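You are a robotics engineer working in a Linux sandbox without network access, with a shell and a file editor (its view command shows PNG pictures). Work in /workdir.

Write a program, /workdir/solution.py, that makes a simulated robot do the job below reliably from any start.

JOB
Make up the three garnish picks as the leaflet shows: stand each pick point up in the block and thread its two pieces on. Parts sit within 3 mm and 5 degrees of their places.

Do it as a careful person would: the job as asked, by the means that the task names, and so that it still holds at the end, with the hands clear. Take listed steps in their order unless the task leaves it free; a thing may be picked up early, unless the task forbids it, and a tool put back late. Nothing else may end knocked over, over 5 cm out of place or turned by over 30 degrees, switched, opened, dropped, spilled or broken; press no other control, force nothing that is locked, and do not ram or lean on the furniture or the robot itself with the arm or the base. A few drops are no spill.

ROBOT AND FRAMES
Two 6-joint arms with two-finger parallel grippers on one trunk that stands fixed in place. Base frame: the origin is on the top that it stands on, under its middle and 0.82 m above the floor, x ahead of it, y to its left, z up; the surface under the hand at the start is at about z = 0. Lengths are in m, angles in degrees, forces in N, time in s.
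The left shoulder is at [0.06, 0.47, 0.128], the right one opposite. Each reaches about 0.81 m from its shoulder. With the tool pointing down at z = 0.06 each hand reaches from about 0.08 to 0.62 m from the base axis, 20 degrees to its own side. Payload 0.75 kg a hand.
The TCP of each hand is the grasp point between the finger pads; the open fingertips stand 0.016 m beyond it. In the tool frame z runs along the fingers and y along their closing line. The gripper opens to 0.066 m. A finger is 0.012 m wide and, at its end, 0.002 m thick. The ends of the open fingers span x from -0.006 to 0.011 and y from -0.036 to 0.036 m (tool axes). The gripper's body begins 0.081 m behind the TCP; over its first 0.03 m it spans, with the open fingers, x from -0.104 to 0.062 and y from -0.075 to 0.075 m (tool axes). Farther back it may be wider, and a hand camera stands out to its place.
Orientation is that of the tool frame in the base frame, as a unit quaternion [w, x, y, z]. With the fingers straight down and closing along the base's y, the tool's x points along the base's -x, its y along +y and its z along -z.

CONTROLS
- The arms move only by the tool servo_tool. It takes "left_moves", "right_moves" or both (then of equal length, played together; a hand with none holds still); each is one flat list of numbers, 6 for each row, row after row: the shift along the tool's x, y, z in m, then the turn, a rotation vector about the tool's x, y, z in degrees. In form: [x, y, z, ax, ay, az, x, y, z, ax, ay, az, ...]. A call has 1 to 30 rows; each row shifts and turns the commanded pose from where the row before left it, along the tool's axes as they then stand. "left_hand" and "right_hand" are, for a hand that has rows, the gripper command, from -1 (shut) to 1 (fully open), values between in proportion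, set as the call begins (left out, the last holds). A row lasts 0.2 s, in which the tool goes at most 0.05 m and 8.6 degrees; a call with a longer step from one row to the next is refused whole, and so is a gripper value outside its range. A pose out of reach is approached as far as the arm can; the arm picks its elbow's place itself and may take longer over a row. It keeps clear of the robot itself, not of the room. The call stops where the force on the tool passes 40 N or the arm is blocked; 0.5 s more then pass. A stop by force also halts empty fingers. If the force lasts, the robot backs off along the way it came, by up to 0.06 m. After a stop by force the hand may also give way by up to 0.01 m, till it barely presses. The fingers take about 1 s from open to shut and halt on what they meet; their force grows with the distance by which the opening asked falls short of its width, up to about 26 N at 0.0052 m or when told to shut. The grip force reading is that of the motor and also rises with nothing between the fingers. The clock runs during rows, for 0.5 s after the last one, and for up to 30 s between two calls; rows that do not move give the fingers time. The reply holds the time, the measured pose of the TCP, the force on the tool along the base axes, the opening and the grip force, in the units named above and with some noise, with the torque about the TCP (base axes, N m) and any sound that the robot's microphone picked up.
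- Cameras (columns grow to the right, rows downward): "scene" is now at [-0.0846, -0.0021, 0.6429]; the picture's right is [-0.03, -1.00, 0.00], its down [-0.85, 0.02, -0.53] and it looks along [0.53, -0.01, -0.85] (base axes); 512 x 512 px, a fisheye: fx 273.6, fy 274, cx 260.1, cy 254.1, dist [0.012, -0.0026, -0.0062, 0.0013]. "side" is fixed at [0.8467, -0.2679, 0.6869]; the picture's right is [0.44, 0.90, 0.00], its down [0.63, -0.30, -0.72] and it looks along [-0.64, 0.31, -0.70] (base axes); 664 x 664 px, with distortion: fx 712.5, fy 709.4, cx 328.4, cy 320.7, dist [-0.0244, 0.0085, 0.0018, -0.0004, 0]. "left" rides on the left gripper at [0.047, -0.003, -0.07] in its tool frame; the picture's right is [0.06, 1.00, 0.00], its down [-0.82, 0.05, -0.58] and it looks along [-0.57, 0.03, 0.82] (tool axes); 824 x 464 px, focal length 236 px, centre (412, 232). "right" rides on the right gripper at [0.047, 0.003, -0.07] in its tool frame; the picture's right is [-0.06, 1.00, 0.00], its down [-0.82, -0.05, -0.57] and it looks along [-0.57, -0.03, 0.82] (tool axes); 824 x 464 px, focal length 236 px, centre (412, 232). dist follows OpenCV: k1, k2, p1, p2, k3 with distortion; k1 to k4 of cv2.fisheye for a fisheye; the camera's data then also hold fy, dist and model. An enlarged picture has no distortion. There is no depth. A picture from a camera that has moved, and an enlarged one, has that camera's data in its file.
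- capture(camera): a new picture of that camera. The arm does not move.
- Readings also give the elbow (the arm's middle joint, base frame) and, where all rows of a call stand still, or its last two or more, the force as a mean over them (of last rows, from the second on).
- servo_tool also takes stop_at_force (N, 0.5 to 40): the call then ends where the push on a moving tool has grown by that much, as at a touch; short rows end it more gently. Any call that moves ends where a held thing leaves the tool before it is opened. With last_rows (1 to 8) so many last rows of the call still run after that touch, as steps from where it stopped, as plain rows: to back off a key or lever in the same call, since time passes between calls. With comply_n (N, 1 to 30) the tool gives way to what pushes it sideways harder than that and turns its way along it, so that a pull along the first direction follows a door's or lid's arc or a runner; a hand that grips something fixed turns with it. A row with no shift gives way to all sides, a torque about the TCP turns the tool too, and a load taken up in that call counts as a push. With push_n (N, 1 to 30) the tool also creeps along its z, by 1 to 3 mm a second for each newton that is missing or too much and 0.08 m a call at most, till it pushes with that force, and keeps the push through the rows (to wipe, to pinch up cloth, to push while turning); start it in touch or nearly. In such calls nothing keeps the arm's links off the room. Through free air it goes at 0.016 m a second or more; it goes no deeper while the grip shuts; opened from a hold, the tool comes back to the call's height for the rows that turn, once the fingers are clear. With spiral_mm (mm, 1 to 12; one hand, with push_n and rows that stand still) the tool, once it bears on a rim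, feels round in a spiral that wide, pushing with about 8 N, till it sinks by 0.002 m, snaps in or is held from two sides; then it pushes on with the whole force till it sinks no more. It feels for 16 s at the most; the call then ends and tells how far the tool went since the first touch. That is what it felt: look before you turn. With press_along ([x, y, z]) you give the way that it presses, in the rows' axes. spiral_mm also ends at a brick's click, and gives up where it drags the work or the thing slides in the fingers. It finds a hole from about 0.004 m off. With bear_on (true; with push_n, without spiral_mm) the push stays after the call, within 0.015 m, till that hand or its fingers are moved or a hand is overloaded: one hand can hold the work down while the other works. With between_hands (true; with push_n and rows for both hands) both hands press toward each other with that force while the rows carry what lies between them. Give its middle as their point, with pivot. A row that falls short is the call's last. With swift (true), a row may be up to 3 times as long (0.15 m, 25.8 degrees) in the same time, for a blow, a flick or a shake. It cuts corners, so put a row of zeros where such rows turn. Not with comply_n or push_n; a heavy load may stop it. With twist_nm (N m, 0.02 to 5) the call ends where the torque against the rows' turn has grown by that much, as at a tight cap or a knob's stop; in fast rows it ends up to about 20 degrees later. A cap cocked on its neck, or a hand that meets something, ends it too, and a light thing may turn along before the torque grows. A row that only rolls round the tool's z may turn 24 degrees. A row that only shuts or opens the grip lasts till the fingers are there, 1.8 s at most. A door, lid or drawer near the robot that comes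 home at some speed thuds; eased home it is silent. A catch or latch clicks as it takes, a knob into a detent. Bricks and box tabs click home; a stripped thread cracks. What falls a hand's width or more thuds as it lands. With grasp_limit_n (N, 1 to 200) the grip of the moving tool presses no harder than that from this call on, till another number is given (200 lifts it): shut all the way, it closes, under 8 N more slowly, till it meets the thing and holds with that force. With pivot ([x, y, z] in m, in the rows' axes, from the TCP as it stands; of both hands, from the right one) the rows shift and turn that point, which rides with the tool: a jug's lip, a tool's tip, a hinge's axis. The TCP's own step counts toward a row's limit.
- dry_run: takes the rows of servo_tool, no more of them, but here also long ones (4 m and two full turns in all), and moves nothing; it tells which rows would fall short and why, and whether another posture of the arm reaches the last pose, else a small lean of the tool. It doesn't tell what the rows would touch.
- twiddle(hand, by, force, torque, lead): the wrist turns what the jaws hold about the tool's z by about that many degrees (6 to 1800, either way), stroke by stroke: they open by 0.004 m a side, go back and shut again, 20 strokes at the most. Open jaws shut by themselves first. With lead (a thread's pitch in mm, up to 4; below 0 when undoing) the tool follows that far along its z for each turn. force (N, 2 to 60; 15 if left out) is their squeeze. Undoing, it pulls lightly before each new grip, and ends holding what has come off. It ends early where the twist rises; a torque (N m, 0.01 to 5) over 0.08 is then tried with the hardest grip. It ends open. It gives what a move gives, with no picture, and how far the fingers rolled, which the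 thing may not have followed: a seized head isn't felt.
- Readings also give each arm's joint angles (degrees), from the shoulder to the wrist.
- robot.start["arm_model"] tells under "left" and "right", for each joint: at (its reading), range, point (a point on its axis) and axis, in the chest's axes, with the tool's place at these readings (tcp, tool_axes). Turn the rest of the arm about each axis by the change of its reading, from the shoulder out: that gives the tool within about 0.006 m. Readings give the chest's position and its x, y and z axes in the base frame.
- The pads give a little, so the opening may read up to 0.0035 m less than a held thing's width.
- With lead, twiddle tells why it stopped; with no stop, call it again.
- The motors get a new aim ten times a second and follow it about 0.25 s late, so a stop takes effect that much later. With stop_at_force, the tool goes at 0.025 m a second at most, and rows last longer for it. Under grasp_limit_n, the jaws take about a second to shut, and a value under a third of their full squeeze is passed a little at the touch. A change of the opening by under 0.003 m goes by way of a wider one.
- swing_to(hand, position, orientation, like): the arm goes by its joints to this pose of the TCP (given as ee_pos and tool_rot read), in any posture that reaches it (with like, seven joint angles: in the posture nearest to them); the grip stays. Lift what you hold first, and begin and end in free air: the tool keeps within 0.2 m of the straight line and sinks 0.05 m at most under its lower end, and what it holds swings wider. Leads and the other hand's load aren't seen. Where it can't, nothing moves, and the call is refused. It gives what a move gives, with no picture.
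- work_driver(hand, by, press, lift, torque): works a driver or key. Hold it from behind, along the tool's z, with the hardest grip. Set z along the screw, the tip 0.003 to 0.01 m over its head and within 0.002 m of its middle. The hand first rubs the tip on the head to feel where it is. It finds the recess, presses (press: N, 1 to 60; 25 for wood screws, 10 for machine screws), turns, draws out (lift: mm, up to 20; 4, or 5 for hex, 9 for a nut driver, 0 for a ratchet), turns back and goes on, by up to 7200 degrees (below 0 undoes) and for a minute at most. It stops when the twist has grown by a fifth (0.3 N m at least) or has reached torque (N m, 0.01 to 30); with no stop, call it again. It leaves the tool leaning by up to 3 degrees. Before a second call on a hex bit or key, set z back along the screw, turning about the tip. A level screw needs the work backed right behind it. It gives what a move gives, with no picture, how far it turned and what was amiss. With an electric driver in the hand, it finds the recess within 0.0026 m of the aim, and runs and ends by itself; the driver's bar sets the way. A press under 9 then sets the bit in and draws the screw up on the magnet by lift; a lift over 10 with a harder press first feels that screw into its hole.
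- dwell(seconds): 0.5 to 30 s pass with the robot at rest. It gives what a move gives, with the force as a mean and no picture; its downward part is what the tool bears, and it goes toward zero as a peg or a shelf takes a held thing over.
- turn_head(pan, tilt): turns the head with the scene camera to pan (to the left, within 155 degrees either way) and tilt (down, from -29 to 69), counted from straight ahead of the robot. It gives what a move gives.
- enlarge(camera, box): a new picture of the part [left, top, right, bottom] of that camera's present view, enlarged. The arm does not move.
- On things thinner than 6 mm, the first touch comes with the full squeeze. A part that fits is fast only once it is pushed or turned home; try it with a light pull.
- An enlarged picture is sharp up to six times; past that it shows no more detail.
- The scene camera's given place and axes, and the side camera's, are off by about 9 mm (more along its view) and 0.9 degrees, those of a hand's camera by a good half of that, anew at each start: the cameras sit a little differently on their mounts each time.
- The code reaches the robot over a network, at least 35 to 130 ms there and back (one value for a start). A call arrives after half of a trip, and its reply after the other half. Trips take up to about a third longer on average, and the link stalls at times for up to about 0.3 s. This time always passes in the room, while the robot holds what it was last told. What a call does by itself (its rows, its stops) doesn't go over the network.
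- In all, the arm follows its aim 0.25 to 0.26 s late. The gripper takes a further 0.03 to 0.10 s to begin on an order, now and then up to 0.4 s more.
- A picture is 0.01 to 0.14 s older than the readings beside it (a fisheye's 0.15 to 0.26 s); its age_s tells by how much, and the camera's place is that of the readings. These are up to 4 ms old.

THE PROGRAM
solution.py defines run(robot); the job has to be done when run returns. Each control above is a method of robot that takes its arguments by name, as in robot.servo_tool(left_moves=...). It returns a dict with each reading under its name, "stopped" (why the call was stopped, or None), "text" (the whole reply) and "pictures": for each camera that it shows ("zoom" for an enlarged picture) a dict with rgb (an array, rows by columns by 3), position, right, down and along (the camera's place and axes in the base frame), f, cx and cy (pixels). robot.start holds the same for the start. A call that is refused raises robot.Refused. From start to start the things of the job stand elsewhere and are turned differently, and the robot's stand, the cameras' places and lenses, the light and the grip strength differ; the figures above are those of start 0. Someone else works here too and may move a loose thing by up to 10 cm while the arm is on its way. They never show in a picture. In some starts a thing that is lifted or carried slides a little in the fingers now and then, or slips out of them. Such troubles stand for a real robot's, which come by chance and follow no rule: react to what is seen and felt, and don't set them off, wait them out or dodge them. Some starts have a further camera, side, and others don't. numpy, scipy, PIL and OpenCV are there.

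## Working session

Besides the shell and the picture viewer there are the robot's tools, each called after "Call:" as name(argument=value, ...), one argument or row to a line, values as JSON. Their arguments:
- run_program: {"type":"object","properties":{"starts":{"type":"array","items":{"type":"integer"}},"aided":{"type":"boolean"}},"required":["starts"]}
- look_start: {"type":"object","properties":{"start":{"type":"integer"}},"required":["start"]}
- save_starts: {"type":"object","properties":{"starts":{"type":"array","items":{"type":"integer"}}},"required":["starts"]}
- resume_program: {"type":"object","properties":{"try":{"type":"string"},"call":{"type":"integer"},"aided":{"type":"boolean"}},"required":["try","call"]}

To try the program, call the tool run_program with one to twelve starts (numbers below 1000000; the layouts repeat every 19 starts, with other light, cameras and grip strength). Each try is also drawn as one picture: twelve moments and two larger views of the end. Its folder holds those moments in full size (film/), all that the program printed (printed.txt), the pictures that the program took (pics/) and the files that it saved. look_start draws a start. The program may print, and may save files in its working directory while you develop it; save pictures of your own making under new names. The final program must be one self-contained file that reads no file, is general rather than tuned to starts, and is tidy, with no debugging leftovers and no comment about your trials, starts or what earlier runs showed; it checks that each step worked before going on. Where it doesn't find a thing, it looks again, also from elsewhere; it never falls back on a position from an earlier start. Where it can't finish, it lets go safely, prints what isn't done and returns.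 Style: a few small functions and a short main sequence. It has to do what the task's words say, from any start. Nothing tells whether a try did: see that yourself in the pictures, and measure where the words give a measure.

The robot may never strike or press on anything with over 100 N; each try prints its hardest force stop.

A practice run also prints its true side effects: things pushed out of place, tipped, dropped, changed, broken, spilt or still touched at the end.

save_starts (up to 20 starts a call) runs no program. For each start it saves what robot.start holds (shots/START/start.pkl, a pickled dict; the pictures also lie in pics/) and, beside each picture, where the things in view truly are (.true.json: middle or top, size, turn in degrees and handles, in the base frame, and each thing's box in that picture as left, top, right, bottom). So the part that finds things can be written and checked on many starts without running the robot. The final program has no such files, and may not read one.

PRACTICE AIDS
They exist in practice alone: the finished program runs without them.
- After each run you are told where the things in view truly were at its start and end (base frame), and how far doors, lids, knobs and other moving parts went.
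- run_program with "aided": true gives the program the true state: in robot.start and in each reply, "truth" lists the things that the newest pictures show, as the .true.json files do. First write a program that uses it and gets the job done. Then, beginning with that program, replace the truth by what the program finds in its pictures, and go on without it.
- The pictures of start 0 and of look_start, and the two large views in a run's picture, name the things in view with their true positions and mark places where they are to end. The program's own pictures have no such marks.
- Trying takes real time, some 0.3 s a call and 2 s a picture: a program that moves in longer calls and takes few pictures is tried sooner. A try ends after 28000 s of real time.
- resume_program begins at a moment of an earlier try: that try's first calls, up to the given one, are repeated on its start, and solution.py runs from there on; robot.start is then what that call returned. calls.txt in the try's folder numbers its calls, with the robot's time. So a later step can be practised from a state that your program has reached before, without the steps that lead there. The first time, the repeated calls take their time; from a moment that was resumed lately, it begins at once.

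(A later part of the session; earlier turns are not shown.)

```bash
cd /workdir; python3 -c "
import json,glob,pickle
for s in range(20):
    th={}
    for c in ['scene','side','left','right']:
        try: d=json.load(open(f'shots/{s}/pics/000_{c}.true.json'))
        except: continue
        for t in d['things']:
            th[(t['name'],tuple(t['centre']) if 'centre' in t else None)]=t
    p=pickle.load(open(f'shots/{s}/start.pkl','rb'))
    print('=== ',s,list(p['pictures']),p['left_ee_pos'],p['right_ee_pos'],p['head pan, tilt'],p['chest position'],p['pictures']['scene']['position'])
    for k,t in th.items(): print('   ',t['name'],t.get('centre'),t.get('size'),t.get('yaw'),t.get('tilt'))
"; python3 -c "
import cv2,scipy,numpy,PIL;print(cv2.__version__,scipy.__version__,numpy.__version__,PIL.__version__)"; python3 -c "import mujoco"; python3 -c "import matplotlib"; python3 -c "import torch"; python3 -c "import sklearn"; which gcc
```

```text
===  0 ['scene', 'right', 'left', 'side'] [0.3198, 0.1508, 0.2643] [0.2797, -0.0657, 0.2822] [-1.6, 58.1] [-0.0, -0.0, 0.128] [-0.0846 -0.0021  0.6429]
    pick block [0.31, 0.02, 0.028] [0.22, 0.08, 0.036] -90.0 0
    bamboo pick [0.287, 0.166, 0.016] [0.012, 0.012, 0.104] -90.0 90
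    green olive [0.181, 0.0, 0.013] [0.02, 0.02, 0.026] -146.0 0
    black olive [0.167, -0.18, 0.012] [0.02, 0.02, 0.024] 93.0 0
    bamboo pick [0.287, 0.208, 0.016] [0.012, 0.012, 0.104] -90.0 90
    pitted cherry [0.316, -0.279, 0.01] [0.022, 0.022, 0.02] 8.0 0
    pitted cherry [0.153, 0.059, 0.01] [0.022, 0.022, 0.02] 21.0 180
    bamboo pick [0.287, 0.25, 0.016] [0.012, 0.012, 0.104] -90.0 90
    pearl onion [0.218, -0.187, 0.02] [0.021, 0.021, 0.02] 152.0 0
    green olive [0.165, 0.155, 0.009] [0.02, 0.02, 0.026] -41.0 90
    teal garnish board [0.29, 0.02, 0.005] [0.5, 0.19, 0.01] -90.0 0
    garnish leaflet [0.65, -0.08, 0.133] [0.42, 0.193, 0.265] -97.0 0
    top tool unit drawer [0.18, -0.022, -0.128] None None None
===  1 ['scene', 'right', 'left', 'side'] [0.3768, 0.2689, 0.2333] [0.3419, -0.0796, 0.2319] [21.6, 68.8] [-0.0001, 0.0001, 0.128] [-0.1037  0.0223  0.6303]
    pick block [0.155, 0.141, 0.023] [0.22, 0.08, 0.036] 94.0 8
    bamboo pick [0.294, 0.179, 0.016] [0.012, 0.012, 0.104] -91.0 90
    green olive [0.326, -0.081, 0.023] [0.02, 0.02, 0.026] -59.0 0
    black olive [0.311, 0.012, 0.022] [0.02, 0.02, 0.024] 75.0 0
    bamboo pick [0.294, 0.221, 0.016] [0.012, 0.012, 0.104] -91.0 90
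    pitted cherry [0.299, 0.13, 0.02] [0.022, 0.022, 0.02] -50.0 0
    pitted cherry [0.317, -0.228, 0.011] [0.022, 0.022, 0.02] -22.0 11
    bamboo pick [0.295, 0.263, 0.016] [0.012, 0.012, 0.104] -91.0 90
    pearl onion [0.245, 0.059, 0.02] [0.021, 0.021, 0.02] 157.0 0
    green olive [0.203, -0.053, 0.023] [0.02, 0.02, 0.026] 127.0 0
    teal garnish board [0.294, 0.033, 0.005] [0.5, 0.19, 0.01] -91.0 0
    garnish leaflet [0.616, 0.035, 0.133] [0.42, 0.193, 0.265] -71.0 0
    top tool unit drawer [0.18, -0.022, -0.128] None None None
    shot glass [0.235, 0.63, 0.03] [0.05, 0.049, 0.06] -90.0 0
===  2 ['scene', 'right', 'left', 'side'] [0.3137, 0.1622, 0.2319] [0.3339, -0.1103, 0.2313] [19.6, 68.8] [0.0001, -0.0, 0.128] [-0.103   0.0204  0.6303]
    pick block [0.317, 0.029, 0.028] [0.22, 0.08, 0.036] -89.0 0
    bamboo pick [0.292, 0.174, 0.016] [0.012, 0.012, 0.104] -89.0 90
    green olive [0.22, -0.032, 0.023] [0.02, 0.02, 0.026] 20.0 0
    black olive [0.22, -0.169, 0.022] [0.02, 0.02, 0.024] -69.0 0
    bamboo pick [0.291, 0.216, 0.016] [0.012, 0.012, 0.104] -89.0 90
    pitted cherry [0.148, -0.139, 0.01] [0.022, 0.022, 0.02] -15.0 0
    pitted cherry [0.226, 0.114, 0.02] [0.022, 0.022, 0.02] 60.0 0
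    bamboo pick [0.29, 0.258, 0.016] [0.012, 0.012, 0.104] -89.0 90
    pearl onion [0.31, -0.258, 0.01] [0.021, 0.021, 0.02] -145.0 0
    green olive [0.148, 0.009, 0.013] [0.02, 0.02, 0.026] 91.0 0
    teal garnish board [0.297, 0.028, 0.005] [0.5, 0.19, 0.01] -89.0 0
    garnish leaflet [0.613, 0.048, 0.133] [0.42, 0.193, 0.265] -108.0 0
    top tool unit drawer [0.18, -0.022, -0.128] None None None
    tumbler [0.245, -0.49, 0.046] [0.08, 0.078, 0.092] -90.0 0
===  3 ['scene', 'right', 'left', 'side'] [0.3084, 0.1725, 0.2332] [0.3177, -0.153, 0.2333] [4.4, 43.0] [0.0001, 0.0, 0.1279] [-0.0681  0.007   0.6651]
    pick block [0.259, 0.041, 0.027] [0.22, 0.08, 0.036] -7.0 1
    bamboo pick [0.287, 0.166, 0.016] [0.012, 0.012, 0.104] -90.0 90
    green olive [0.208, -0.059, 0.023] [0.02, 0.02, 0.026] -162.0 0
    black olive [0.14, -0.144, 0.012] [0.02, 0.02, 0.024] -169.0 0
    bamboo pick [0.287, 0.208, 0.016] [0.012, 0.012, 0.104] -90.0 90
    pitted cherry [0.31, -0.09, 0.02] [0.022, 0.022, 0.02] -167.0 0
    pitted cherry [0.177, -0.117, 0.01] [0.022, 0.022, 0.02] -94.0 90
    bamboo pick [0.287, 0.25, 0.016] [0.012, 0.012, 0.104] -90.0 90
    pearl onion [0.151, -0.1, 0.01] [0.021, 0.021, 0.02] 1.0 0
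    green olive [0.165, -0.218, 0.013] [0.02, 0.02, 0.026] -108.0 0
    teal garnish board [0.29, 0.02, 0.005] [0.5, 0.19, 0.01] -90.0 0
    garnish leaflet [0.572, -0.046, 0.133] [0.42, 0.193, 0.265] -73.0 0
    tumbler [0.245, -0.49, 0.046] [0.08, 0.078, 0.092] -90.0 0
    top tool unit drawer [0.18, -0.022, -0.128] None None None
===  4 ['scene', 'right', 'left', 'side'] [0.3961, 0.4687, 0.272] [0.3392, -0.3845, 0.2796] [-16.9, 68.8] [-0.0001, 0.0, 0.1281] [-0.102  -0.0176  0.6302]
    pick block [0.175, -0.209, 0.025] [0.22, 0.08, 0.036] 178.0 4
    bamboo pick [0.287, 0.016, 0.016] [0.012, 0.012, 0.104] -90.0 90
    green olive [0.409, -0.163, 0.009] [0.02, 0.02, 0.026] -69.0 90
    black olive [0.269, -0.407, 0.012] [0.02, 0.02, 0.024] -117.0 0
    bamboo pick [0.287, 0.058, 0.016] [0.012, 0.012, 0.104] -90.0 90
    pitted cherry [0.208, -0.008, 0.02] [0.022, 0.022, 0.02] -106.0 0
    pitted cherry [0.311, -0.021, 0.02] [0.022, 0.022, 0.02] -59.0 0
    bamboo pick [0.287, 0.1, 0.016] [0.012, 0.012, 0.104] -90.0 90
    pearl onion [0.216, -0.396, 0.01] [0.021, 0.021, 0.02] 166.0 0
    green olive [0.159, -0.366, 0.013] [0.02, 0.02, 0.026] -163.0 0
    shot glass [0.235, 0.48, 0.03] [0.05, 0.049, 0.06] -90.0 0
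    shot glass [0.235, 0.56, 0.03] [0.05, 0.049, 0.06] -90.0 0
    tumbler [0.245, -0.64, 0.046] [0.08, 0.078, 0.092] -90.0 0
    teal garnish board [0.29, -0.13, 0.005] [0.5, 0.19, 0.01] -90.0 0
===  5 ['scene', 'right', 'left', 'side'] [0.3237, 0.1421, 0.2331] [0.318, -0.1518, 0.2335] [-17.2, 50.5] [-0.0001, 0.0001, 0.1279] [-0.0791 -0.025   0.6535]
    pick block [0.159, 0.039, 0.023] [0.22, 0.08, 0.036] 98.0 8
    bamboo pick [0.297, 0.168, 0.016] [0.012, 0.012, 0.104] -89.0 90
    green olive [0.357, 0.091, 0.023] [0.02, 0.02, 0.026] 69.0 0
    black olive [0.291, -0.01, 0.022] [0.02, 0.02, 0.024] -114.0 0
    bamboo pick [0.296, 0.21, 0.016] [0.012, 0.012, 0.104] -89.0 90
    pitted cherry [0.158, -0.22, 0.01] [0.022, 0.022, 0.02] -39.0 0
    pitted cherry [0.229, -0.196, 0.02] [0.022, 0.022, 0.02] 131.0 0
    bamboo pick [0.296, 0.252, 0.016] [0.012, 0.012, 0.104] -89.0 90
    pearl onion [0.317, -0.239, 0.01] [0.021, 0.021, 0.02] 22.0 0
    green olive [0.277, 0.127, 0.023] [0.02, 0.02, 0.026] -135.0 0
    teal garnish board [0.302, 0.022, 0.005] [0.5, 0.19, 0.01] -89.0 0
    garnish leaflet [0.616, -0.111, 0.133] [0.42, 0.193, 0.265] -101.0 0
    tumbler [0.245, -0.49, 0.046] [0.08, 0.078, 0.092] -90.0 0
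    top tool unit drawer [0.18, -0.022, -0.128] None None None
===  6 ['scene', 'right', 'left', 'side'] [0.3318, 0.1201, 0.2326] [0.3329, -0.1138, 0.2326] [-23.5, 68.4] [-0.0, 0.0001, 0.1282] [-0.104  -0.0244  0.6307]
    pick block [0.229, 0.061, 0.027] [0.22, 0.08, 0.036] 8.0 1
    bamboo pick [0.278, 0.172, 0.016] [0.012, 0.012, 0.104] -89.0 90
    green olive [0.215, -0.046, 0.023] [0.02, 0.02, 0.026] -65.0 0
    black olive [0.167, -0.156, 0.009] [0.02, 0.02, 0.024] 91.0 90
    bamboo pick [0.277, 0.214, 0.016] [0.012, 0.012, 0.104] -89.0 90
    pitted cherry [0.133, -0.097, 0.011] [0.022, 0.022, 0.02] -55.0 46
    pitted cherry [0.402, 0.018, 0.01] [0.022, 0.022, 0.02] 91.0 90
    bamboo pick [0.277, 0.256, 0.016] [0.012, 0.012, 0.104] -89.0 90
    pearl onion [0.314, -0.252, 0.01] [0.021, 0.021, 0.02] 92.0 0
    green olive [0.236, -0.113, 0.023] [0.02, 0.02, 0.026] -47.0 0
    teal garnish board [0.283, 0.026, 0.005] [0.5, 0.19, 0.01] -89.0 0
    garnish leaflet [0.615, -0.029, 0.133] [0.42, 0.193, 0.265] -75.0 0
    top tool unit drawer [0.18, -0.022, -0.128] None None None
    tumbler [0.245, -0.49, 0.046] [0.08, 0.078, 0.092] -90.0 0
===  7 ['scene', 'right', 'left', 'side'] [0.2767, 0.0831, 0.2812] [0.2872, -0.2058, 0.2748] [-10.9, 68.8] [0.0001, -0.0, 0.1278] [-0.1005 -0.0114  0.6303]
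    pick block [0.31, 0.02, 0.028] [0.22, 0.08, 0.036] -90.0 0
    bamboo pick [0.287, 0.166, 0.016] [0.012, 0.012, 0.104] -90.0 90
    green olive [0.185, -0.15, 0.013] [0.02, 0.02, 0.026] 9.0 0
    black olive [0.221, 0.101, 0.022] [0.02, 0.02, 0.024] 167.0 0
    bamboo pick [0.287, 0.208, 0.016] [0.012, 0.012, 0.104] -90.0 90
    pitted cherry [0.166, -0.197, 0.01] [0.022, 0.022, 0.02] -105.0 0
    pitted cherry [0.375, -0.223, 0.02] [0.022, 0.022, 0.02] -67.0 0
    bamboo pick [0.287, 0.25, 0.016] [0.012, 0.012, 0.104] -90.0 90
    pearl onion [0.155, -0.079, 0.01] [0.021, 0.021, 0.02] 30.0 0
    green olive [0.199, 0.022, 0.023] [0.02, 0.02, 0.026] -25.0 0
    teal garnish board [0.29, 0.02, 0.005] [0.5, 0.19, 0.01] -90.0 0
    tumbler [0.245, -0.49, 0.046] [0.08, 0.078, 0.092] -90.0 0
    garnish leaflet [0.638, 0.091, 0.133] [0.42, 0.193, 0.265] -82.0 0
    top tool unit drawer [0.18, -0.022, -0.128] None None None
===  8 ['scene', 'right', 'left', 'side'] [0.3949, 0.4688, 0.202] [0.272, -0.318, 0.3371] [-11.6, 61.0] [-0.0001, -0.0001, 0.128] [-0.0894 -0.0145  0.6385]
    pick block [0.285, -0.078, 0.028] [0.22, 0.08, 0.036] 38.0 0
    bamboo pick [0.3, 0.071, 0.016] [0.012, 0.012, 0.104] -90.0 90
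    green olive [0.394, -0.265, 0.023] [0.02, 0.02, 0.026] -57.0 0
    black olive [0.219, -0.22, 0.022] [0.02, 0.02, 0.024] 18.0 0
    bamboo pick [0.3, 0.113, 0.016] [0.012, 0.012, 0.104] -90.0 90
    pitted cherry [0.139, -0.288, 0.01] [0.022, 0.022, 0.02] -46.0 0
    pitted cherry [0.293, -0.363, 0.01] [0.022, 0.022, 0.02] -68.0 180
    bamboo pick [0.3, 0.155, 0.016] [0.012, 0.012, 0.104] -90.0 90
    pearl onion [0.292, -0.387, 0.01] [0.021, 0.021, 0.02] 85.0 0
    green olive [0.28, -0.229, 0.023] [0.02, 0.02, 0.026] -73.0 0
    shot glass [0.235, 0.53, 0.03] [0.05, 0.049, 0.06] -90.0 0
    shot glass [0.235, 0.61, 0.03] [0.05, 0.049, 0.06] -90.0 0
    tumbler [0.245, -0.59, 0.046] [0.08, 0.078, 0.092] -90.0 0
    teal garnish board [0.302, -0.075, 0.005] [0.5, 0.19, 0.01] -90.0 0
===  9 ['scene', 'right', 'left', 'side'] [0.3965, 0.4703, 0.2901] [0.3118, -0.3997, 0.2973] [-53.0, 68.8] [-0.0, -0.0001, 0.1277] [-0.1236 -0.0483  0.6303]
    pick block [0.31, -0.18, 0.028] [0.22, 0.08, 0.036] -90.0 0
    bamboo pick [0.287, -0.034, 0.016] [0.012, 0.012, 0.104] -90.0 90
    green olive [0.398, -0.246, 0.013] [0.02, 0.02, 0.026] -175.0 0
    black olive [0.171, -0.123, 0.012] [0.02, 0.02, 0.024] 44.0 0
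    bamboo pick [0.287, 0.008, 0.016] [0.012, 0.012, 0.104] -90.0 90
    pitted cherry [0.216, -0.481, 0.01] [0.022, 0.022, 0.02] 99.0 0
    pitted cherry [0.35, -0.335, 0.02] [0.022, 0.022, 0.02] -41.0 0
    bamboo pick [0.287, 0.05, 0.016] [0.012, 0.012, 0.104] -90.0 90
    pearl onion [0.181, -0.398, 0.01] [0.021, 0.021, 0.02] 31.0 0
    green olive [0.168, -0.238, 0.013] [0.02, 0.02, 0.026] -33.0 0
    shot glass [0.235, 0.43, 0.03] [0.05, 0.049, 0.06] -90.0 0
    shot glass [0.235, 0.51, 0.03] [0.05, 0.049, 0.06] -90.0 0
    teal garnish board [0.29, -0.18, 0.005] [0.5, 0.19, 0.01] -90.0 0
    tumbler [0.245, -0.69, 0.046] [0.08, 0.078, 0.092] -90.0 0
    garnish leaflet [0.644, -0.282, 0.133] [0.42, 0.193, 0.265] -88.0 0
===  10 ['scene', 'right', 'left', 'side'] [0.3385, 0.0989, 0.2312] [0.3096, -0.1684, 0.2327] [0.6, 47.5] [-0.0001, -0.0, 0.128] [-0.0721  0.0009  0.6582]
    pick block [0.314, 0.031, 0.028] [0.22, 0.08, 0.036] -87.0 0
    bamboo pick [0.284, 0.176, 0.016] [0.012, 0.012, 0.104] -87.0 90
    green olive [0.305, -0.116, 0.023] [0.02, 0.02, 0.026] -147.0 0
    black olive [0.252, -0.166, 0.022] [0.02, 0.02, 0.024] 131.0 0
    bamboo pick [0.282, 0.218, 0.016] [0.012, 0.012, 0.104] -87.0 90
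    pitted cherry [0.144, -0.183, 0.01] [0.022, 0.022, 0.02] 172.0 0
    pitted cherry [0.184, 0.031, 0.01] [0.022, 0.022, 0.02] 26.0 0
    bamboo pick [0.28, 0.26, 0.016] [0.012, 0.012, 0.104] -87.0 90
    pearl onion [0.173, -0.268, 0.01] [0.021, 0.021, 0.02] -110.0 0
    green olive [0.24, -0.041, 0.023] [0.02, 0.02, 0.026] 30.0 0
    teal garnish board [0.294, 0.03, 0.005] [0.5, 0.19, 0.01] -87.0 0
    garnish leaflet [0.614, 0.095, 0.133] [0.42, 0.193, 0.265] -105.0 0
    tumbler [0.245, -0.49, 0.046] [0.08, 0.078, 0.092] -90.0 0
    top tool unit drawer [0.18, -0.022, -0.128] None None None
===  11 ['scene', 'right', 'left', 'side'] [0.3249, 0.1394, 0.2792] [0.3411, -0.0881, 0.231] [20.5, 58.4] [0.0001, 0.0001, 0.1279] [-0.0896  0.0264  0.6426]
    pick block [0.301, 0.049, 0.028] [0.22, 0.08, 0.036] -86.0 0
    bamboo pick [0.268, 0.193, 0.016] [0.012, 0.012, 0.104] -86.0 90
    green olive [0.175, -0.071, 0.009] [0.02, 0.02, 0.026] 92.0 90
    black olive [0.316, -0.153, 0.022] [0.02, 0.02, 0.024] 3.0 0
    bamboo pick [0.265, 0.235, 0.016] [0.012, 0.012, 0.104] -86.0 90
    pitted cherry [0.213, 0.099, 0.02] [0.022, 0.022, 0.02] -77.0 0
    pitted cherry [0.384, -0.167, 0.02] [0.022, 0.022, 0.02] -23.0 0
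    bamboo pick [0.262, 0.277, 0.016] [0.012, 0.012, 0.104] -86.0 90
    pearl onion [0.215, 0.031, 0.02] [0.021, 0.021, 0.02] -147.0 0
    green olive [0.165, -0.246, 0.013] [0.02, 0.02, 0.026] -45.0 0
    teal garnish board [0.281, 0.048, 0.005] [0.5, 0.19, 0.01] -86.0 0
    garnish leaflet [0.654, -0.054, 0.133] [0.42, 0.193, 0.265] -91.0 0
    top tool unit drawer [0.18, -0.022, -0.128] None None None
===  12 ['scene', 'right', 'left', 'side'] [0.2875, 0.0149, 0.2314] [0.2975, -0.1906, 0.2679] [7.1, 64.5] [-0.0001, 0.0001, 0.128] [-0.0936  0.0083  0.635 ]
    pick block [0.272, -0.282, 0.018] [0.22, 0.08, 0.036] -6.0 0
    bamboo pick [0.316, 0.161, 0.016] [0.012, 0.012, 0.104] -92.0 90
    green olive [0.246, -0.112, 0.023] [0.02, 0.02, 0.026] 163.0 0
    black olive [0.136, -0.108, 0.012] [0.02, 0.02, 0.024] -161.0 0
    bamboo pick [0.318, 0.203, 0.016] [0.012, 0.012, 0.104] -92.0 90
    pitted cherry [0.147, 0.154, 0.01] [0.022, 0.022, 0.02] -90.0 0
    pitted cherry [0.267, 0.108, 0.02] [0.022, 0.022, 0.02] 46.0 0
    bamboo pick [0.32, 0.245, 0.016] [0.012, 0.012, 0.104] -92.0 90
    pearl onion [0.262, -0.063, 0.02] [0.021, 0.021, 0.02] 98.0 0
    green olive [0.151, -0.032, 0.013] [0.02, 0.02, 0.026] -95.0 0
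    teal garnish board [0.313, 0.013, 0.005] [0.5, 0.19, 0.01] -92.0 0
    garnish leaflet [0.602, -0.075, 0.133] [0.42, 0.193, 0.265] -100.0 0
    top tool unit drawer [0.18, -0.022, -0.128] None None None
    tumbler [0.245, -0.49, 0.046] [0.08, 0.078, 0.092] -90.0 0
===  13 ['scene', 'right', 'left', 'side'] [0.3193, 0.1517, 0.2324] [0.3291, -0.124, 0.2312] [-5.4, 53.4] [-0.0001, -0.0001, 0.1282] [-0.0789 -0.0077  0.6494]
    pick block [0.314, 0.027, 0.028] [0.22, 0.08, 0.036] -87.0 0
    bamboo pick [0.283, 0.171, 0.016] [0.012, 0.012, 0.104] -87.0 90
    green olive [0.347, -0.186, 0.023] [0.02, 0.02, 0.026] -65.0 0
    black olive [0.197, -0.271, 0.012] [0.02, 0.02, 0.024] 71.0 0
    bamboo pick [0.28, 0.213, 0.016] [0.012, 0.012, 0.104] -87.0 90
    pitted cherry [0.221, -0.122, 0.02] [0.022, 0.022, 0.02] 176.0 0
    pitted cherry [0.167, 0.006, 0.011] [0.022, 0.022, 0.02] 113.0 134
    bamboo pick [0.278, 0.255, 0.016] [0.012, 0.012, 0.104] -87.0 90
    pearl onion [0.143, 0.112, 0.01] [0.021, 0.021, 0.02] 119.0 0
    green olive [0.301, -0.29, 0.013] [0.02, 0.02, 0.026] 14.0 0
    teal garnish board [0.294, 0.026, 0.005] [0.5, 0.19, 0.01] -87.0 0
    garnish leaflet [0.599, -0.07, 0.133] [0.42, 0.193, 0.265] -98.0 0
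    top tool unit drawer [0.18, -0.022, -0.128] None None None
    tumbler [0.245, -0.49, 0.046] [0.08, 0.078, 0.092] -90.0 0
===  14 ['scene', 'right', 'left', 'side'] [0.3946, 0.4683, 0.2023] [0.2832, -0.3079, 0.3446] [-25.5, 60.5] [-0.0001, -0.0003, 0.1278] [-0.0947 -0.0312  0.6399]
    pick block [0.296, -0.094, 0.028] [0.22, 0.08, 0.036] 165.0 0
    bamboo pick [0.287, 0.016, 0.016] [0.012, 0.012, 0.104] -90.0 90
    green olive [0.323, -0.333, 0.023] [0.02, 0.02, 0.026] 91.0 0
    black olive [0.318, -0.433, 0.012] [0.02, 0.02, 0.024] -114.0 0
    bamboo pick [0.287, 0.058, 0.016] [0.012, 0.012, 0.104] -90.0 90
    pitted cherry [0.185, -0.396, 0.01] [0.022, 0.022, 0.02] 94.0 0
    pitted cherry [0.272, -0.213, 0.02] [0.022, 0.022, 0.02] -75.0 0
    bamboo pick [0.287, 0.1, 0.016] [0.012, 0.012, 0.104] -90.0 90
    pearl onion [0.163, -0.218, 0.01] [0.021, 0.021, 0.02] 92.0 180
    green olive [0.145, -0.267, 0.013] [0.02, 0.02, 0.026] 173.0 0
    shot glass [0.235, 0.48, 0.03] [0.05, 0.049, 0.06] -90.0 0
    shot glass [0.235, 0.56, 0.03] [0.05, 0.049, 0.06] -90.0 0
    teal garnish board [0.29, -0.13, 0.005] [0.5, 0.19, 0.01] -90.0 0
    garnish leaflet [0.621, -0.17, 0.133] [0.42, 0.193, 0.265] -97.0 0
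===  15 ['scene', 'right', 'left', 'side'] [0.3444, 0.0759, 0.2306] [0.3092, -0.17, 0.2329] [-12.8, 68.8] [-0.0, 0.0002, 0.1281] [-0.1009 -0.0134  0.6303]
    pick block [0.31, 0.016, 0.028] [0.22, 0.08, 0.036] -91.0 0
    bamboo pick [0.291, 0.162, 0.016] [0.012, 0.012, 0.104] -91.0 90
    green olive [0.17, -0.184, 0.009] [0.02, 0.02, 0.026] 53.0 90
    black olive [0.136, 0.003, 0.012] [0.02, 0.02, 0.024] -105.0 0
    bamboo pick [0.292, 0.204, 0.016] [0.012, 0.012, 0.104] -91.0 90
    pitted cherry [0.234, 0.038, 0.02] [0.022, 0.022, 0.02] 56.0 0
    pitted cherry [0.307, -0.201, 0.02] [0.022, 0.022, 0.02] -166.0 0
    bamboo pick [0.293, 0.246, 0.016] [0.012, 0.012, 0.104] -91.0 90
    pearl onion [0.206, -0.093, 0.02] [0.021, 0.021, 0.02] -37.0 0
    green olive [0.158, -0.091, 0.013] [0.02, 0.02, 0.026] -17.0 0
    teal garnish board [0.29, 0.016, 0.005] [0.5, 0.19, 0.01] -91.0 0
    garnish leaflet [0.546, 0.089, 0.133] [0.42, 0.193, 0.265] -101.0 0
    tumbler [0.245, -0.49, 0.046] [0.08, 0.078, 0.092] -90.0 0
    top tool unit drawer [0.18, -0.022, -0.128] None None None
===  16 ['scene', 'right', 'left', 'side'] [0.3965, 0.4684, 0.3041] [0.3086, -0.3569, 0.3115] [-33.3, 41.6] [0.0001, 0.0001, 0.1282] [-0.0818 -0.0513  0.6675]
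    pick block [0.23, -0.147, 0.027] [0.22, 0.08, 0.036] -24.0 1
    bamboo pick [0.299, 0.016, 0.016] [0.012, 0.012, 0.104] -91.0 90
    green olive [0.383, -0.114, 0.023] [0.02, 0.02, 0.026] -23.0 0
    black olive [0.176, -0.274, 0.012] [0.02, 0.02, 0.024] 126.0 0
    bamboo pick [0.3, 0.058, 0.016] [0.012, 0.012, 0.104] -91.0 90
    pitted cherry [0.236, -0.413, 0.01] [0.022, 0.022, 0.02] -105.0 0
    pitted cherry [0.432, -0.242, 0.01] [0.022, 0.022, 0.02] -176.0 180
    bamboo pick [0.3, 0.1, 0.016] [0.012, 0.012, 0.104] -91.0 90
    pearl onion [0.298, -0.424, 0.01] [0.021, 0.021, 0.02] -102.0 0
    green olive [0.18, -0.338, 0.013] [0.02, 0.02, 0.026] -83.0 0
    shot glass [0.235, 0.48, 0.03] [0.05, 0.049, 0.06] -90.0 0
    shot glass [0.235, 0.56, 0.03] [0.05, 0.049, 0.06] -90.0 0
    teal garnish board [0.3, -0.13, 0.005] [0.5, 0.19, 0.01] -91.0 0
    tumbler [0.245, -0.64, 0.046] [0.08, 0.078, 0.092] -90.0 0
===  17 ['scene', 'right', 'left', 'side'] [0.329, 0.1284, 0.2552] [0.3849, -0.257, 0.232] [1.1, 61.8] [-0.0001, 0.0001, 0.128] [-0.0894  0.0013  0.6382]
    pick block [0.31, 0.038, 0.028] [0.22, 0.08, 0.036] -90.0 0
    bamboo pick [0.286, 0.184, 0.016] [0.012, 0.012, 0.104] -90.0 90
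    green olive [0.238, -0.001, 0.023] [0.02, 0.02, 0.026] 82.0 0
    black olive [0.141, 0.043, 0.012] [0.02, 0.02, 0.024] -151.0 0
    bamboo pick [0.285, 0.226, 0.016] [0.012, 0.012, 0.104] -90.0 90
    pitted cherry [0.149, 0.0, 0.01] [0.022, 0.022, 0.02] 154.0 0
    pitted cherry [0.435, -0.188, 0.01] [0.022, 0.022, 0.02] -65.0 90
    bamboo pick [0.285, 0.268, 0.016] [0.012, 0.012, 0.104] -90.0 90
    pearl onion [0.275, -0.267, 0.01] [0.021, 0.021, 0.02] 176.0 0
    green olive [0.171, 0.177, 0.009] [0.02, 0.02, 0.026] 114.0 90
    teal garnish board [0.29, 0.038, 0.005] [0.5, 0.19, 0.01] -90.0 0
    garnish leaflet [0.614, -0.099, 0.133] [0.42, 0.193, 0.265] -101.0 0
    tumbler [0.245, -0.49, 0.046] [0.08, 0.078, 0.092] -90.0 0
    top tool unit drawer [0.18, -0.022, -0.128] None None None
    coaster [0.26, -0.61, 0.003] [0.1, 0.1, 0.006] -90.0 0
===  18 ['scene', 'right', 'left', 'side'] [0.3417, 0.0877, 0.2318] [0.3119, -0.165, 0.2335] [-27.4, 58.8] [-0.0001, 0.0, 0.1281] [-0.0937 -0.0343  0.642 ]
    pick block [0.253, 0.049, 0.027] [0.22, 0.08, 0.036] 162.0 1
    bamboo pick [0.287, 0.166, 0.016] [0.012, 0.012, 0.104] -90.0 90
    green olive [0.208, -0.255, 0.009] [0.02, 0.02, 0.026] 176.0 90
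    black olive [0.238, -0.285, 0.012] [0.02, 0.02, 0.024] -43.0 0
    bamboo pick [0.287, 0.208, 0.016] [0.012, 0.012, 0.104] -90.0 90
    pitted cherry [0.29, -0.157, 0.02] [0.022, 0.022, 0.02] -165.0 0
    pitted cherry [0.369, -0.212, 0.02] [0.022, 0.022, 0.02] -49.0 0
    bamboo pick [0.287, 0.25, 0.016] [0.012, 0.012, 0.104] -90.0 90
    pearl onion [0.178, -0.123, 0.01] [0.021, 0.021, 0.02] 141.0 0
    green olive [0.294, -0.097, 0.023] [0.02, 0.02, 0.026] 158.0 0
    teal garnish board [0.29, 0.02, 0.005] [0.5, 0.19, 0.01] -90.0 0
    garnish leaflet [0.564, 0.148, 0.133] [0.42, 0.193, 0.265] -75.0 0
    tumbler [0.245, -0.49, 0.046] [0.08, 0.078, 0.092] -90.0 0
    top tool unit drawer [0.18, -0.022, -0.128] None None None
===  19 ['scene', 'right', 'left', 'side'] [0.3579, 0.2153, 0.2319] [0.3409, -0.0852, 0.2314] [24.3, 68.8] [0.0, -0.0001, 0.128] [-0.1048  0.0249  0.6303]
    pick block [0.31, 0.02, 0.028] [0.22, 0.08, 0.036] -90.0 0
    bamboo pick [0.287, 0.166, 0.016] [0.012, 0.012, 0.104] -90.0 90
    green olive [0.181, 0.0, 0.013] [0.02, 0.02, 0.026] -146.0 0
    black olive [0.167, -0.18, 0.012] [0.02, 0.02, 0.024] 93.0 0
    bamboo pick [0.287, 0.208, 0.016] [0.012, 0.012, 0.104] -90.0 90
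    pitted cherry [0.316, -0.279, 0.01] [0.022, 0.022, 0.02] 8.0 0
    pitted cherry [0.153, 0.059, 0.01] [0.022, 0.022, 0.02] 21.0 180
    bamboo pick [0.287, 0.25, 0.016] [0.012, 0.012, 0.104] -90.0 90
    pearl onion [0.218, -0.187, 0.02] [0.021, 0.021, 0.02] 152.0 0
    green olive [0.165, 0.155, 0.009] [0.02, 0.02, 0.026] -41.0 90
    teal garnish board [0.29, 0.02, 0.005] [0.5, 0.19, 0.01] -90.0 0
    garnish leaflet [0.65, -0.08, 0.133] [0.42, 0.193, 0.265] -97.0 0
    top tool unit drawer [0.18, -0.022, -0.128] None None None
4.12.0 1.16.1 2.3.5 12.3.0Traceback (most recent call last):
  File "<string>", line 1, in <module>
    import matplotlib
ModuleNotFoundError: No module named 'matplotlib'
Traceback (most recent call last):
  File "<string>", line 1, in <module>
    import torch
ModuleNotFoundError: No module named 'torch'
Traceback (most recent call last):
  File "<string>", line 1, in <module>
    import sklearn
ModuleNotFoundError: No module named 'sklearn'
which: no gcc in (/usr/local/sbin:/usr/local/bin:/usr/sbin:/usr/bin:/sbin:/bin)
```

```bash
cd /workdir; mkdir -p v; python3 -c "
from PIL import Image
for k in range(0,20,12):
    W=Image.new('RGB',(512*4,400*3))
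    for i,s in enumerate(range(k,min(20,k+12))):
        W.paste(Image.open(f'shots/{s}/pics/000_scene.png').crop((0,20,512,420)),((i%4)*512,(i//4)*400))
    W.save(f'v/scenes{k}.png')
"
```

```text
(no output)
```

View /workdir/v/scenes0.png

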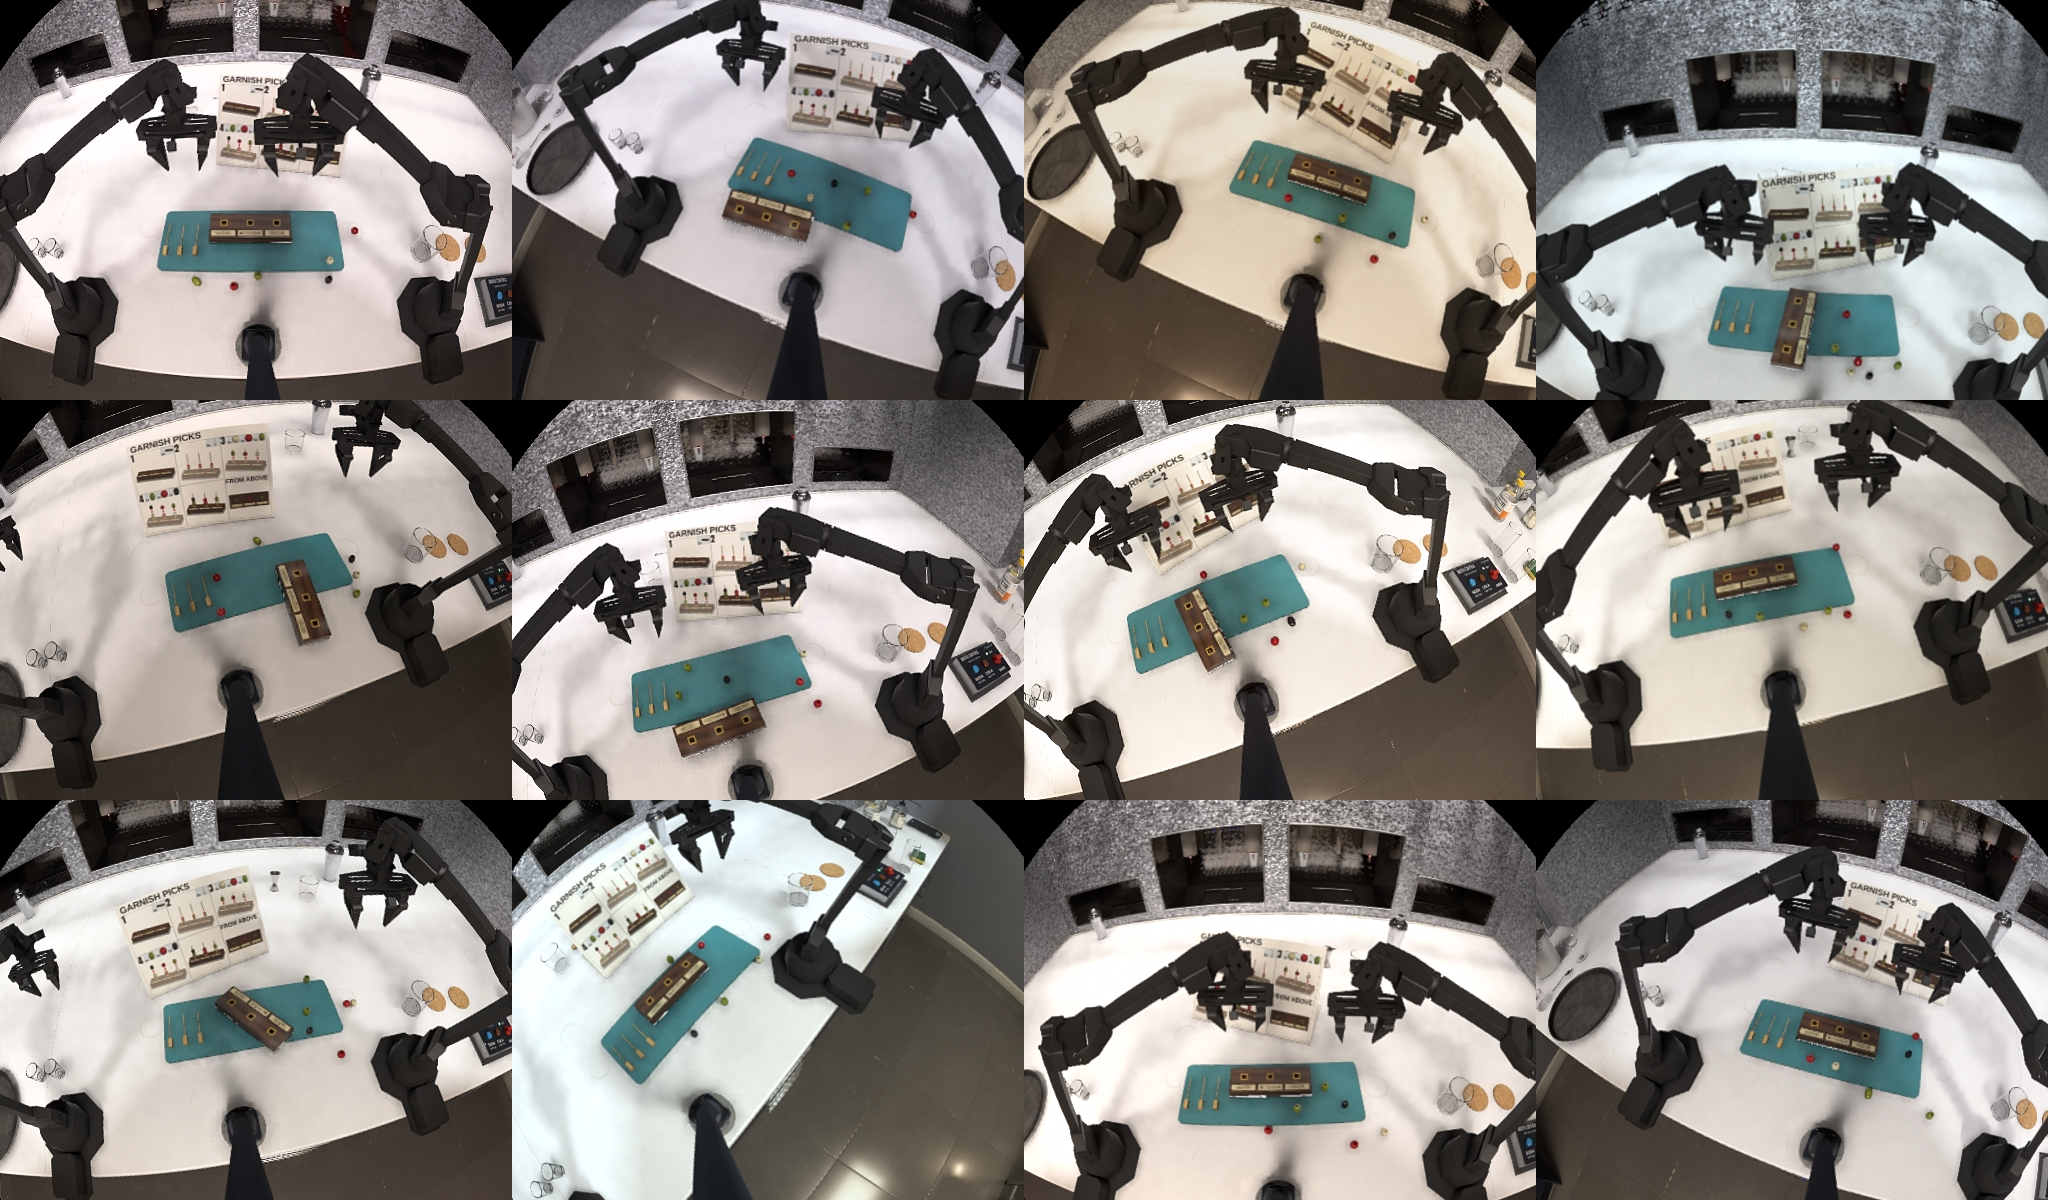

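```bash
cd /workdir; cat > solution.py <<'E'
import numpy as np, time
def run(robot):
    print([a for a in dir(robot) if not a.startswith('_')])
    t=time.time()
    r=robot.servo_tool(right_moves=[0,-0.02,0,0,0,0]*2)
    print(time.time()-t, r['text'], list(r['pictures']), list(r))
    for cam,box in [('scene',[120,35,285,165]),('scene',[125,55,205,110]),('scene',[195,40,280,100]),('scene',[135,100,215,160]),('scene',[180,90,280,150]),('scene',[160,180,240,250]),('scene',[260,175,350,270]),('scene',[235,145,285,185]),('scene',[330,170,380,225])]:
        t=time.time()
        r=robot.enlarge(camera=cam,box=box)
        print(time.time()-t, r['text'][:200], {k:(v.shape if k=='rgb' else v) for k,v in r['pictures']['zoom'].items()})
    t=time.time()
    r=robot.capture(camera='right'); print(time.time()-t, r['text'],list(r))
    r=robot.turn_head(pan=0,tilt=55); print(r['text'],list(r['pictures']))
    r=robot.dry_run(right_moves=[0,0,0.2,0,0,0, 0,0,0,0,90,0]); print(r)
    r=robot.dry_run(right_moves=[0,0,0.2,0,0,0, 0,0,0,0,-90,0]); print(r)
E
```

```text
(no output)
```

Call:
run_program(
  starts=[4],
  aided=true,
)

```text
start 4: the program ran to its end; ended at 3 s after 14 calls; force stops 0; side effects: none; picture: runs/002_start4/film.png
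truly, at the start (base frame, m): pick block middle [0.175, -0.209, 0.025], turned 178.0 degrees; bamboo pick middle [0.287, 0.016, 0.016], turned -90.0 degrees; green olive middle [0.409, -0.163, 0.009], turned -69.0 degrees; black olive middle [0.269, -0.407, 0.012], turned -117.0 degrees; bamboo pick middle [0.287, 0.058, 0.016], turned -90.0 degrees; pitted cherry middle [0.208, -0.008, 0.02], turned -106.0 degrees; pitted cherry middle [0.311, -0.021, 0.02], turned -59.0 degrees; bamboo pick middle [0.287, 0.1, 0.016], turned -90.0 degrees; pearl onion middle [0.216, -0.396, 0.01], turned 166.0 degrees; green olive middle [0.159, -0.366, 0.013], turned -163.0 degrees; shot glass middle [0.235, 0.48, 0.03], turned -90.0 degrees; shot glass middle [0.235, 0.56, 0.03], turned -90.0 degrees; tumbler middle [0.245, -0.64, 0.046], turned -90.0 degrees; teal garnish board middle [0.29, -0.13, 0.005], turned -90.0 degrees
truly, at the end (base frame, m): pick block middle [0.175, -0.209, 0.025], turned 178.0 degrees; bamboo pick middle [0.287, 0.016, 0.016], turned -90.0 degrees; green olive middle [0.409, -0.163, 0.009], turned -69.0 degrees; black olive middle [0.269, -0.407, 0.012], turned -117.0 degrees; bamboo pick middle [0.287, 0.058, 0.016], turned -90.0 degrees; pitted cherry middle [0.208, -0.008, 0.02], turned -106.0 degrees; pitted cherry middle [0.311, -0.021, 0.02], turned -59.0 degrees; bamboo pick middle [0.287, 0.1, 0.016], turned -90.0 degrees; pearl onion middle [0.216, -0.396, 0.01], turned 166.0 degrees; green olive middle [0.159, -0.366, 0.013], turned -163.0 degrees; shot glass middle [0.235, 0.48, 0.03], turned -90.0 degrees; shot glass middle [0.235, 0.56, 0.03], turned -90.0 degrees; tumbler middle [0.245, -0.64, 0.046], turned -90.0 degrees;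 teal garnish board middle [0.29, -0.13, 0.005], turned -90.0 degrees; coaster middle [0.26, -0.76, 0.003], turned -90.0 degrees
the last pose from here; it does with the tool turned by [0.0, 11.0, -11.0] degrees about the base axes)', 'right hand would fall short': 'row 2 (row 2: joint 6 at its end (1 is at the shoulder); short by 0.001 m and 13.0 degrees; no clear posture reaches the last pose from here; it does with the tool turned by [0.0, 11.0, -11.0] degrees about the base axes)', 'truth': [{'name': 'pick block', 'centre': [0.175, -0.209, 0.025], 'size': [0.22, 0.08, 0.036], 'yaw': 178.0, 'tilt': 4, 'foot_top_z': [0.0, 0.05]}, {'name': 'bamboo pick', 'centre': [0.287, 0.016, 0.016], 'size': [0.012, 0.012, 0.104], 'yaw': -90.0, 'tilt': 90, 'foot_top_z': [0.01, 0.022]}, {'name': 'green olive', 'centre': [0.409, -0.163, 0.009], 'size': [0.02, 0.02, 0.026], 'yaw': -69.0, 'tilt': 90, 'foot_top_z': [-0.004, 0.023]}, {'name': 'black olive', 'centre': [0.269, -0.407, 0.012], 'size': [0.02, 0.02, 0.024], 'yaw': -117.0, 'tilt': 0, 'foot_top_z': [0.0, 0.024]}, {'name': 'bamboo pick', 'centre': [0.287, 0.058, 0.016], 'size': [0.012, 0.012, 0.104], 'yaw': -90.0, 'tilt': 90, 'foot_top_z': [0.01, 0.022]}, {'name': 'pitted cherry', 'centre': [0.208, -0.008, 0.02], 'size': [0.022, 0.022, 0.02], 'yaw': -106.0, 'tilt': 0, 'foot_top_z': [0.01, 0.03]}, {'name': 'pitted cherry', 'centre': [0.311, -0.021, 0.02], 'size': [0.022, 0.022, 0.02], 'yaw': -59.0, 'tilt': 0, 'foot_top_z': [0.01, 0.03]}, {'name': 'bamboo pick', 'centre': [0.287, 0.1, 0.016], 'size': [0.012, 0.012, 0.104], 'yaw': -90.0, 'tilt': 90, 'foot_top_z': [0.01, 0.022]}, {'name': 'pearl onion', 'centre': [0.216, -0.396, 0.01], 'size': [0.021, 0.021, 0.02], 'yaw': 166.0, 'tilt': 0, 'foot_top_z': [0.0, 0.02]}, {'name': 'green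 olive', 'centre': [0.159, -0.366, 0.013], 'size': [0.02, 0.02, 0.026], 'yaw': -163.0, 'tilt': 0, 'foot_top_z': [0.0, 0.026]}, {'name': 'shot glass', 'centre': [0.235, 0.48, 0.03], 'size': [0.05, 0.049, 0.06], 'yaw': -90.0, 'tilt': 0, 'foot_top_z': [0.0, 0.06]}, {'name': 'shot glass', 'centre': [0.235, 0.56, 0.03], 'size': [0.05, 0.049, 0.06], 'yaw': -90.0, 'tilt': 0, 'foot_top_z': [0.0, 0.06]}, {'name': 'tumbler', 'centre': [0.245, -0.64, 0.046], 'size': [0.08, 0.078, 0.092], 'yaw': -90.0, 'tilt': 0, 'foot_top_z': [0.0, 0.092]}, {'name': 'teal garnish board', 'centre': [0.29, -0.13, 0.005], 'size': [0.5, 0.19, 0.01], 'yaw': -90.0, 'tilt': 0, 'foot_top_z': [0.0, 0.01]}, {'name': 'coaster', 'centre': [0.26, -0.76, 0.003], 'size': [0.1, 0.1, 0.006], 'yaw': -90.0, 'tilt': 0, 'foot_top_z': [0.0, 0.006]}], 'pictures': {}}
```

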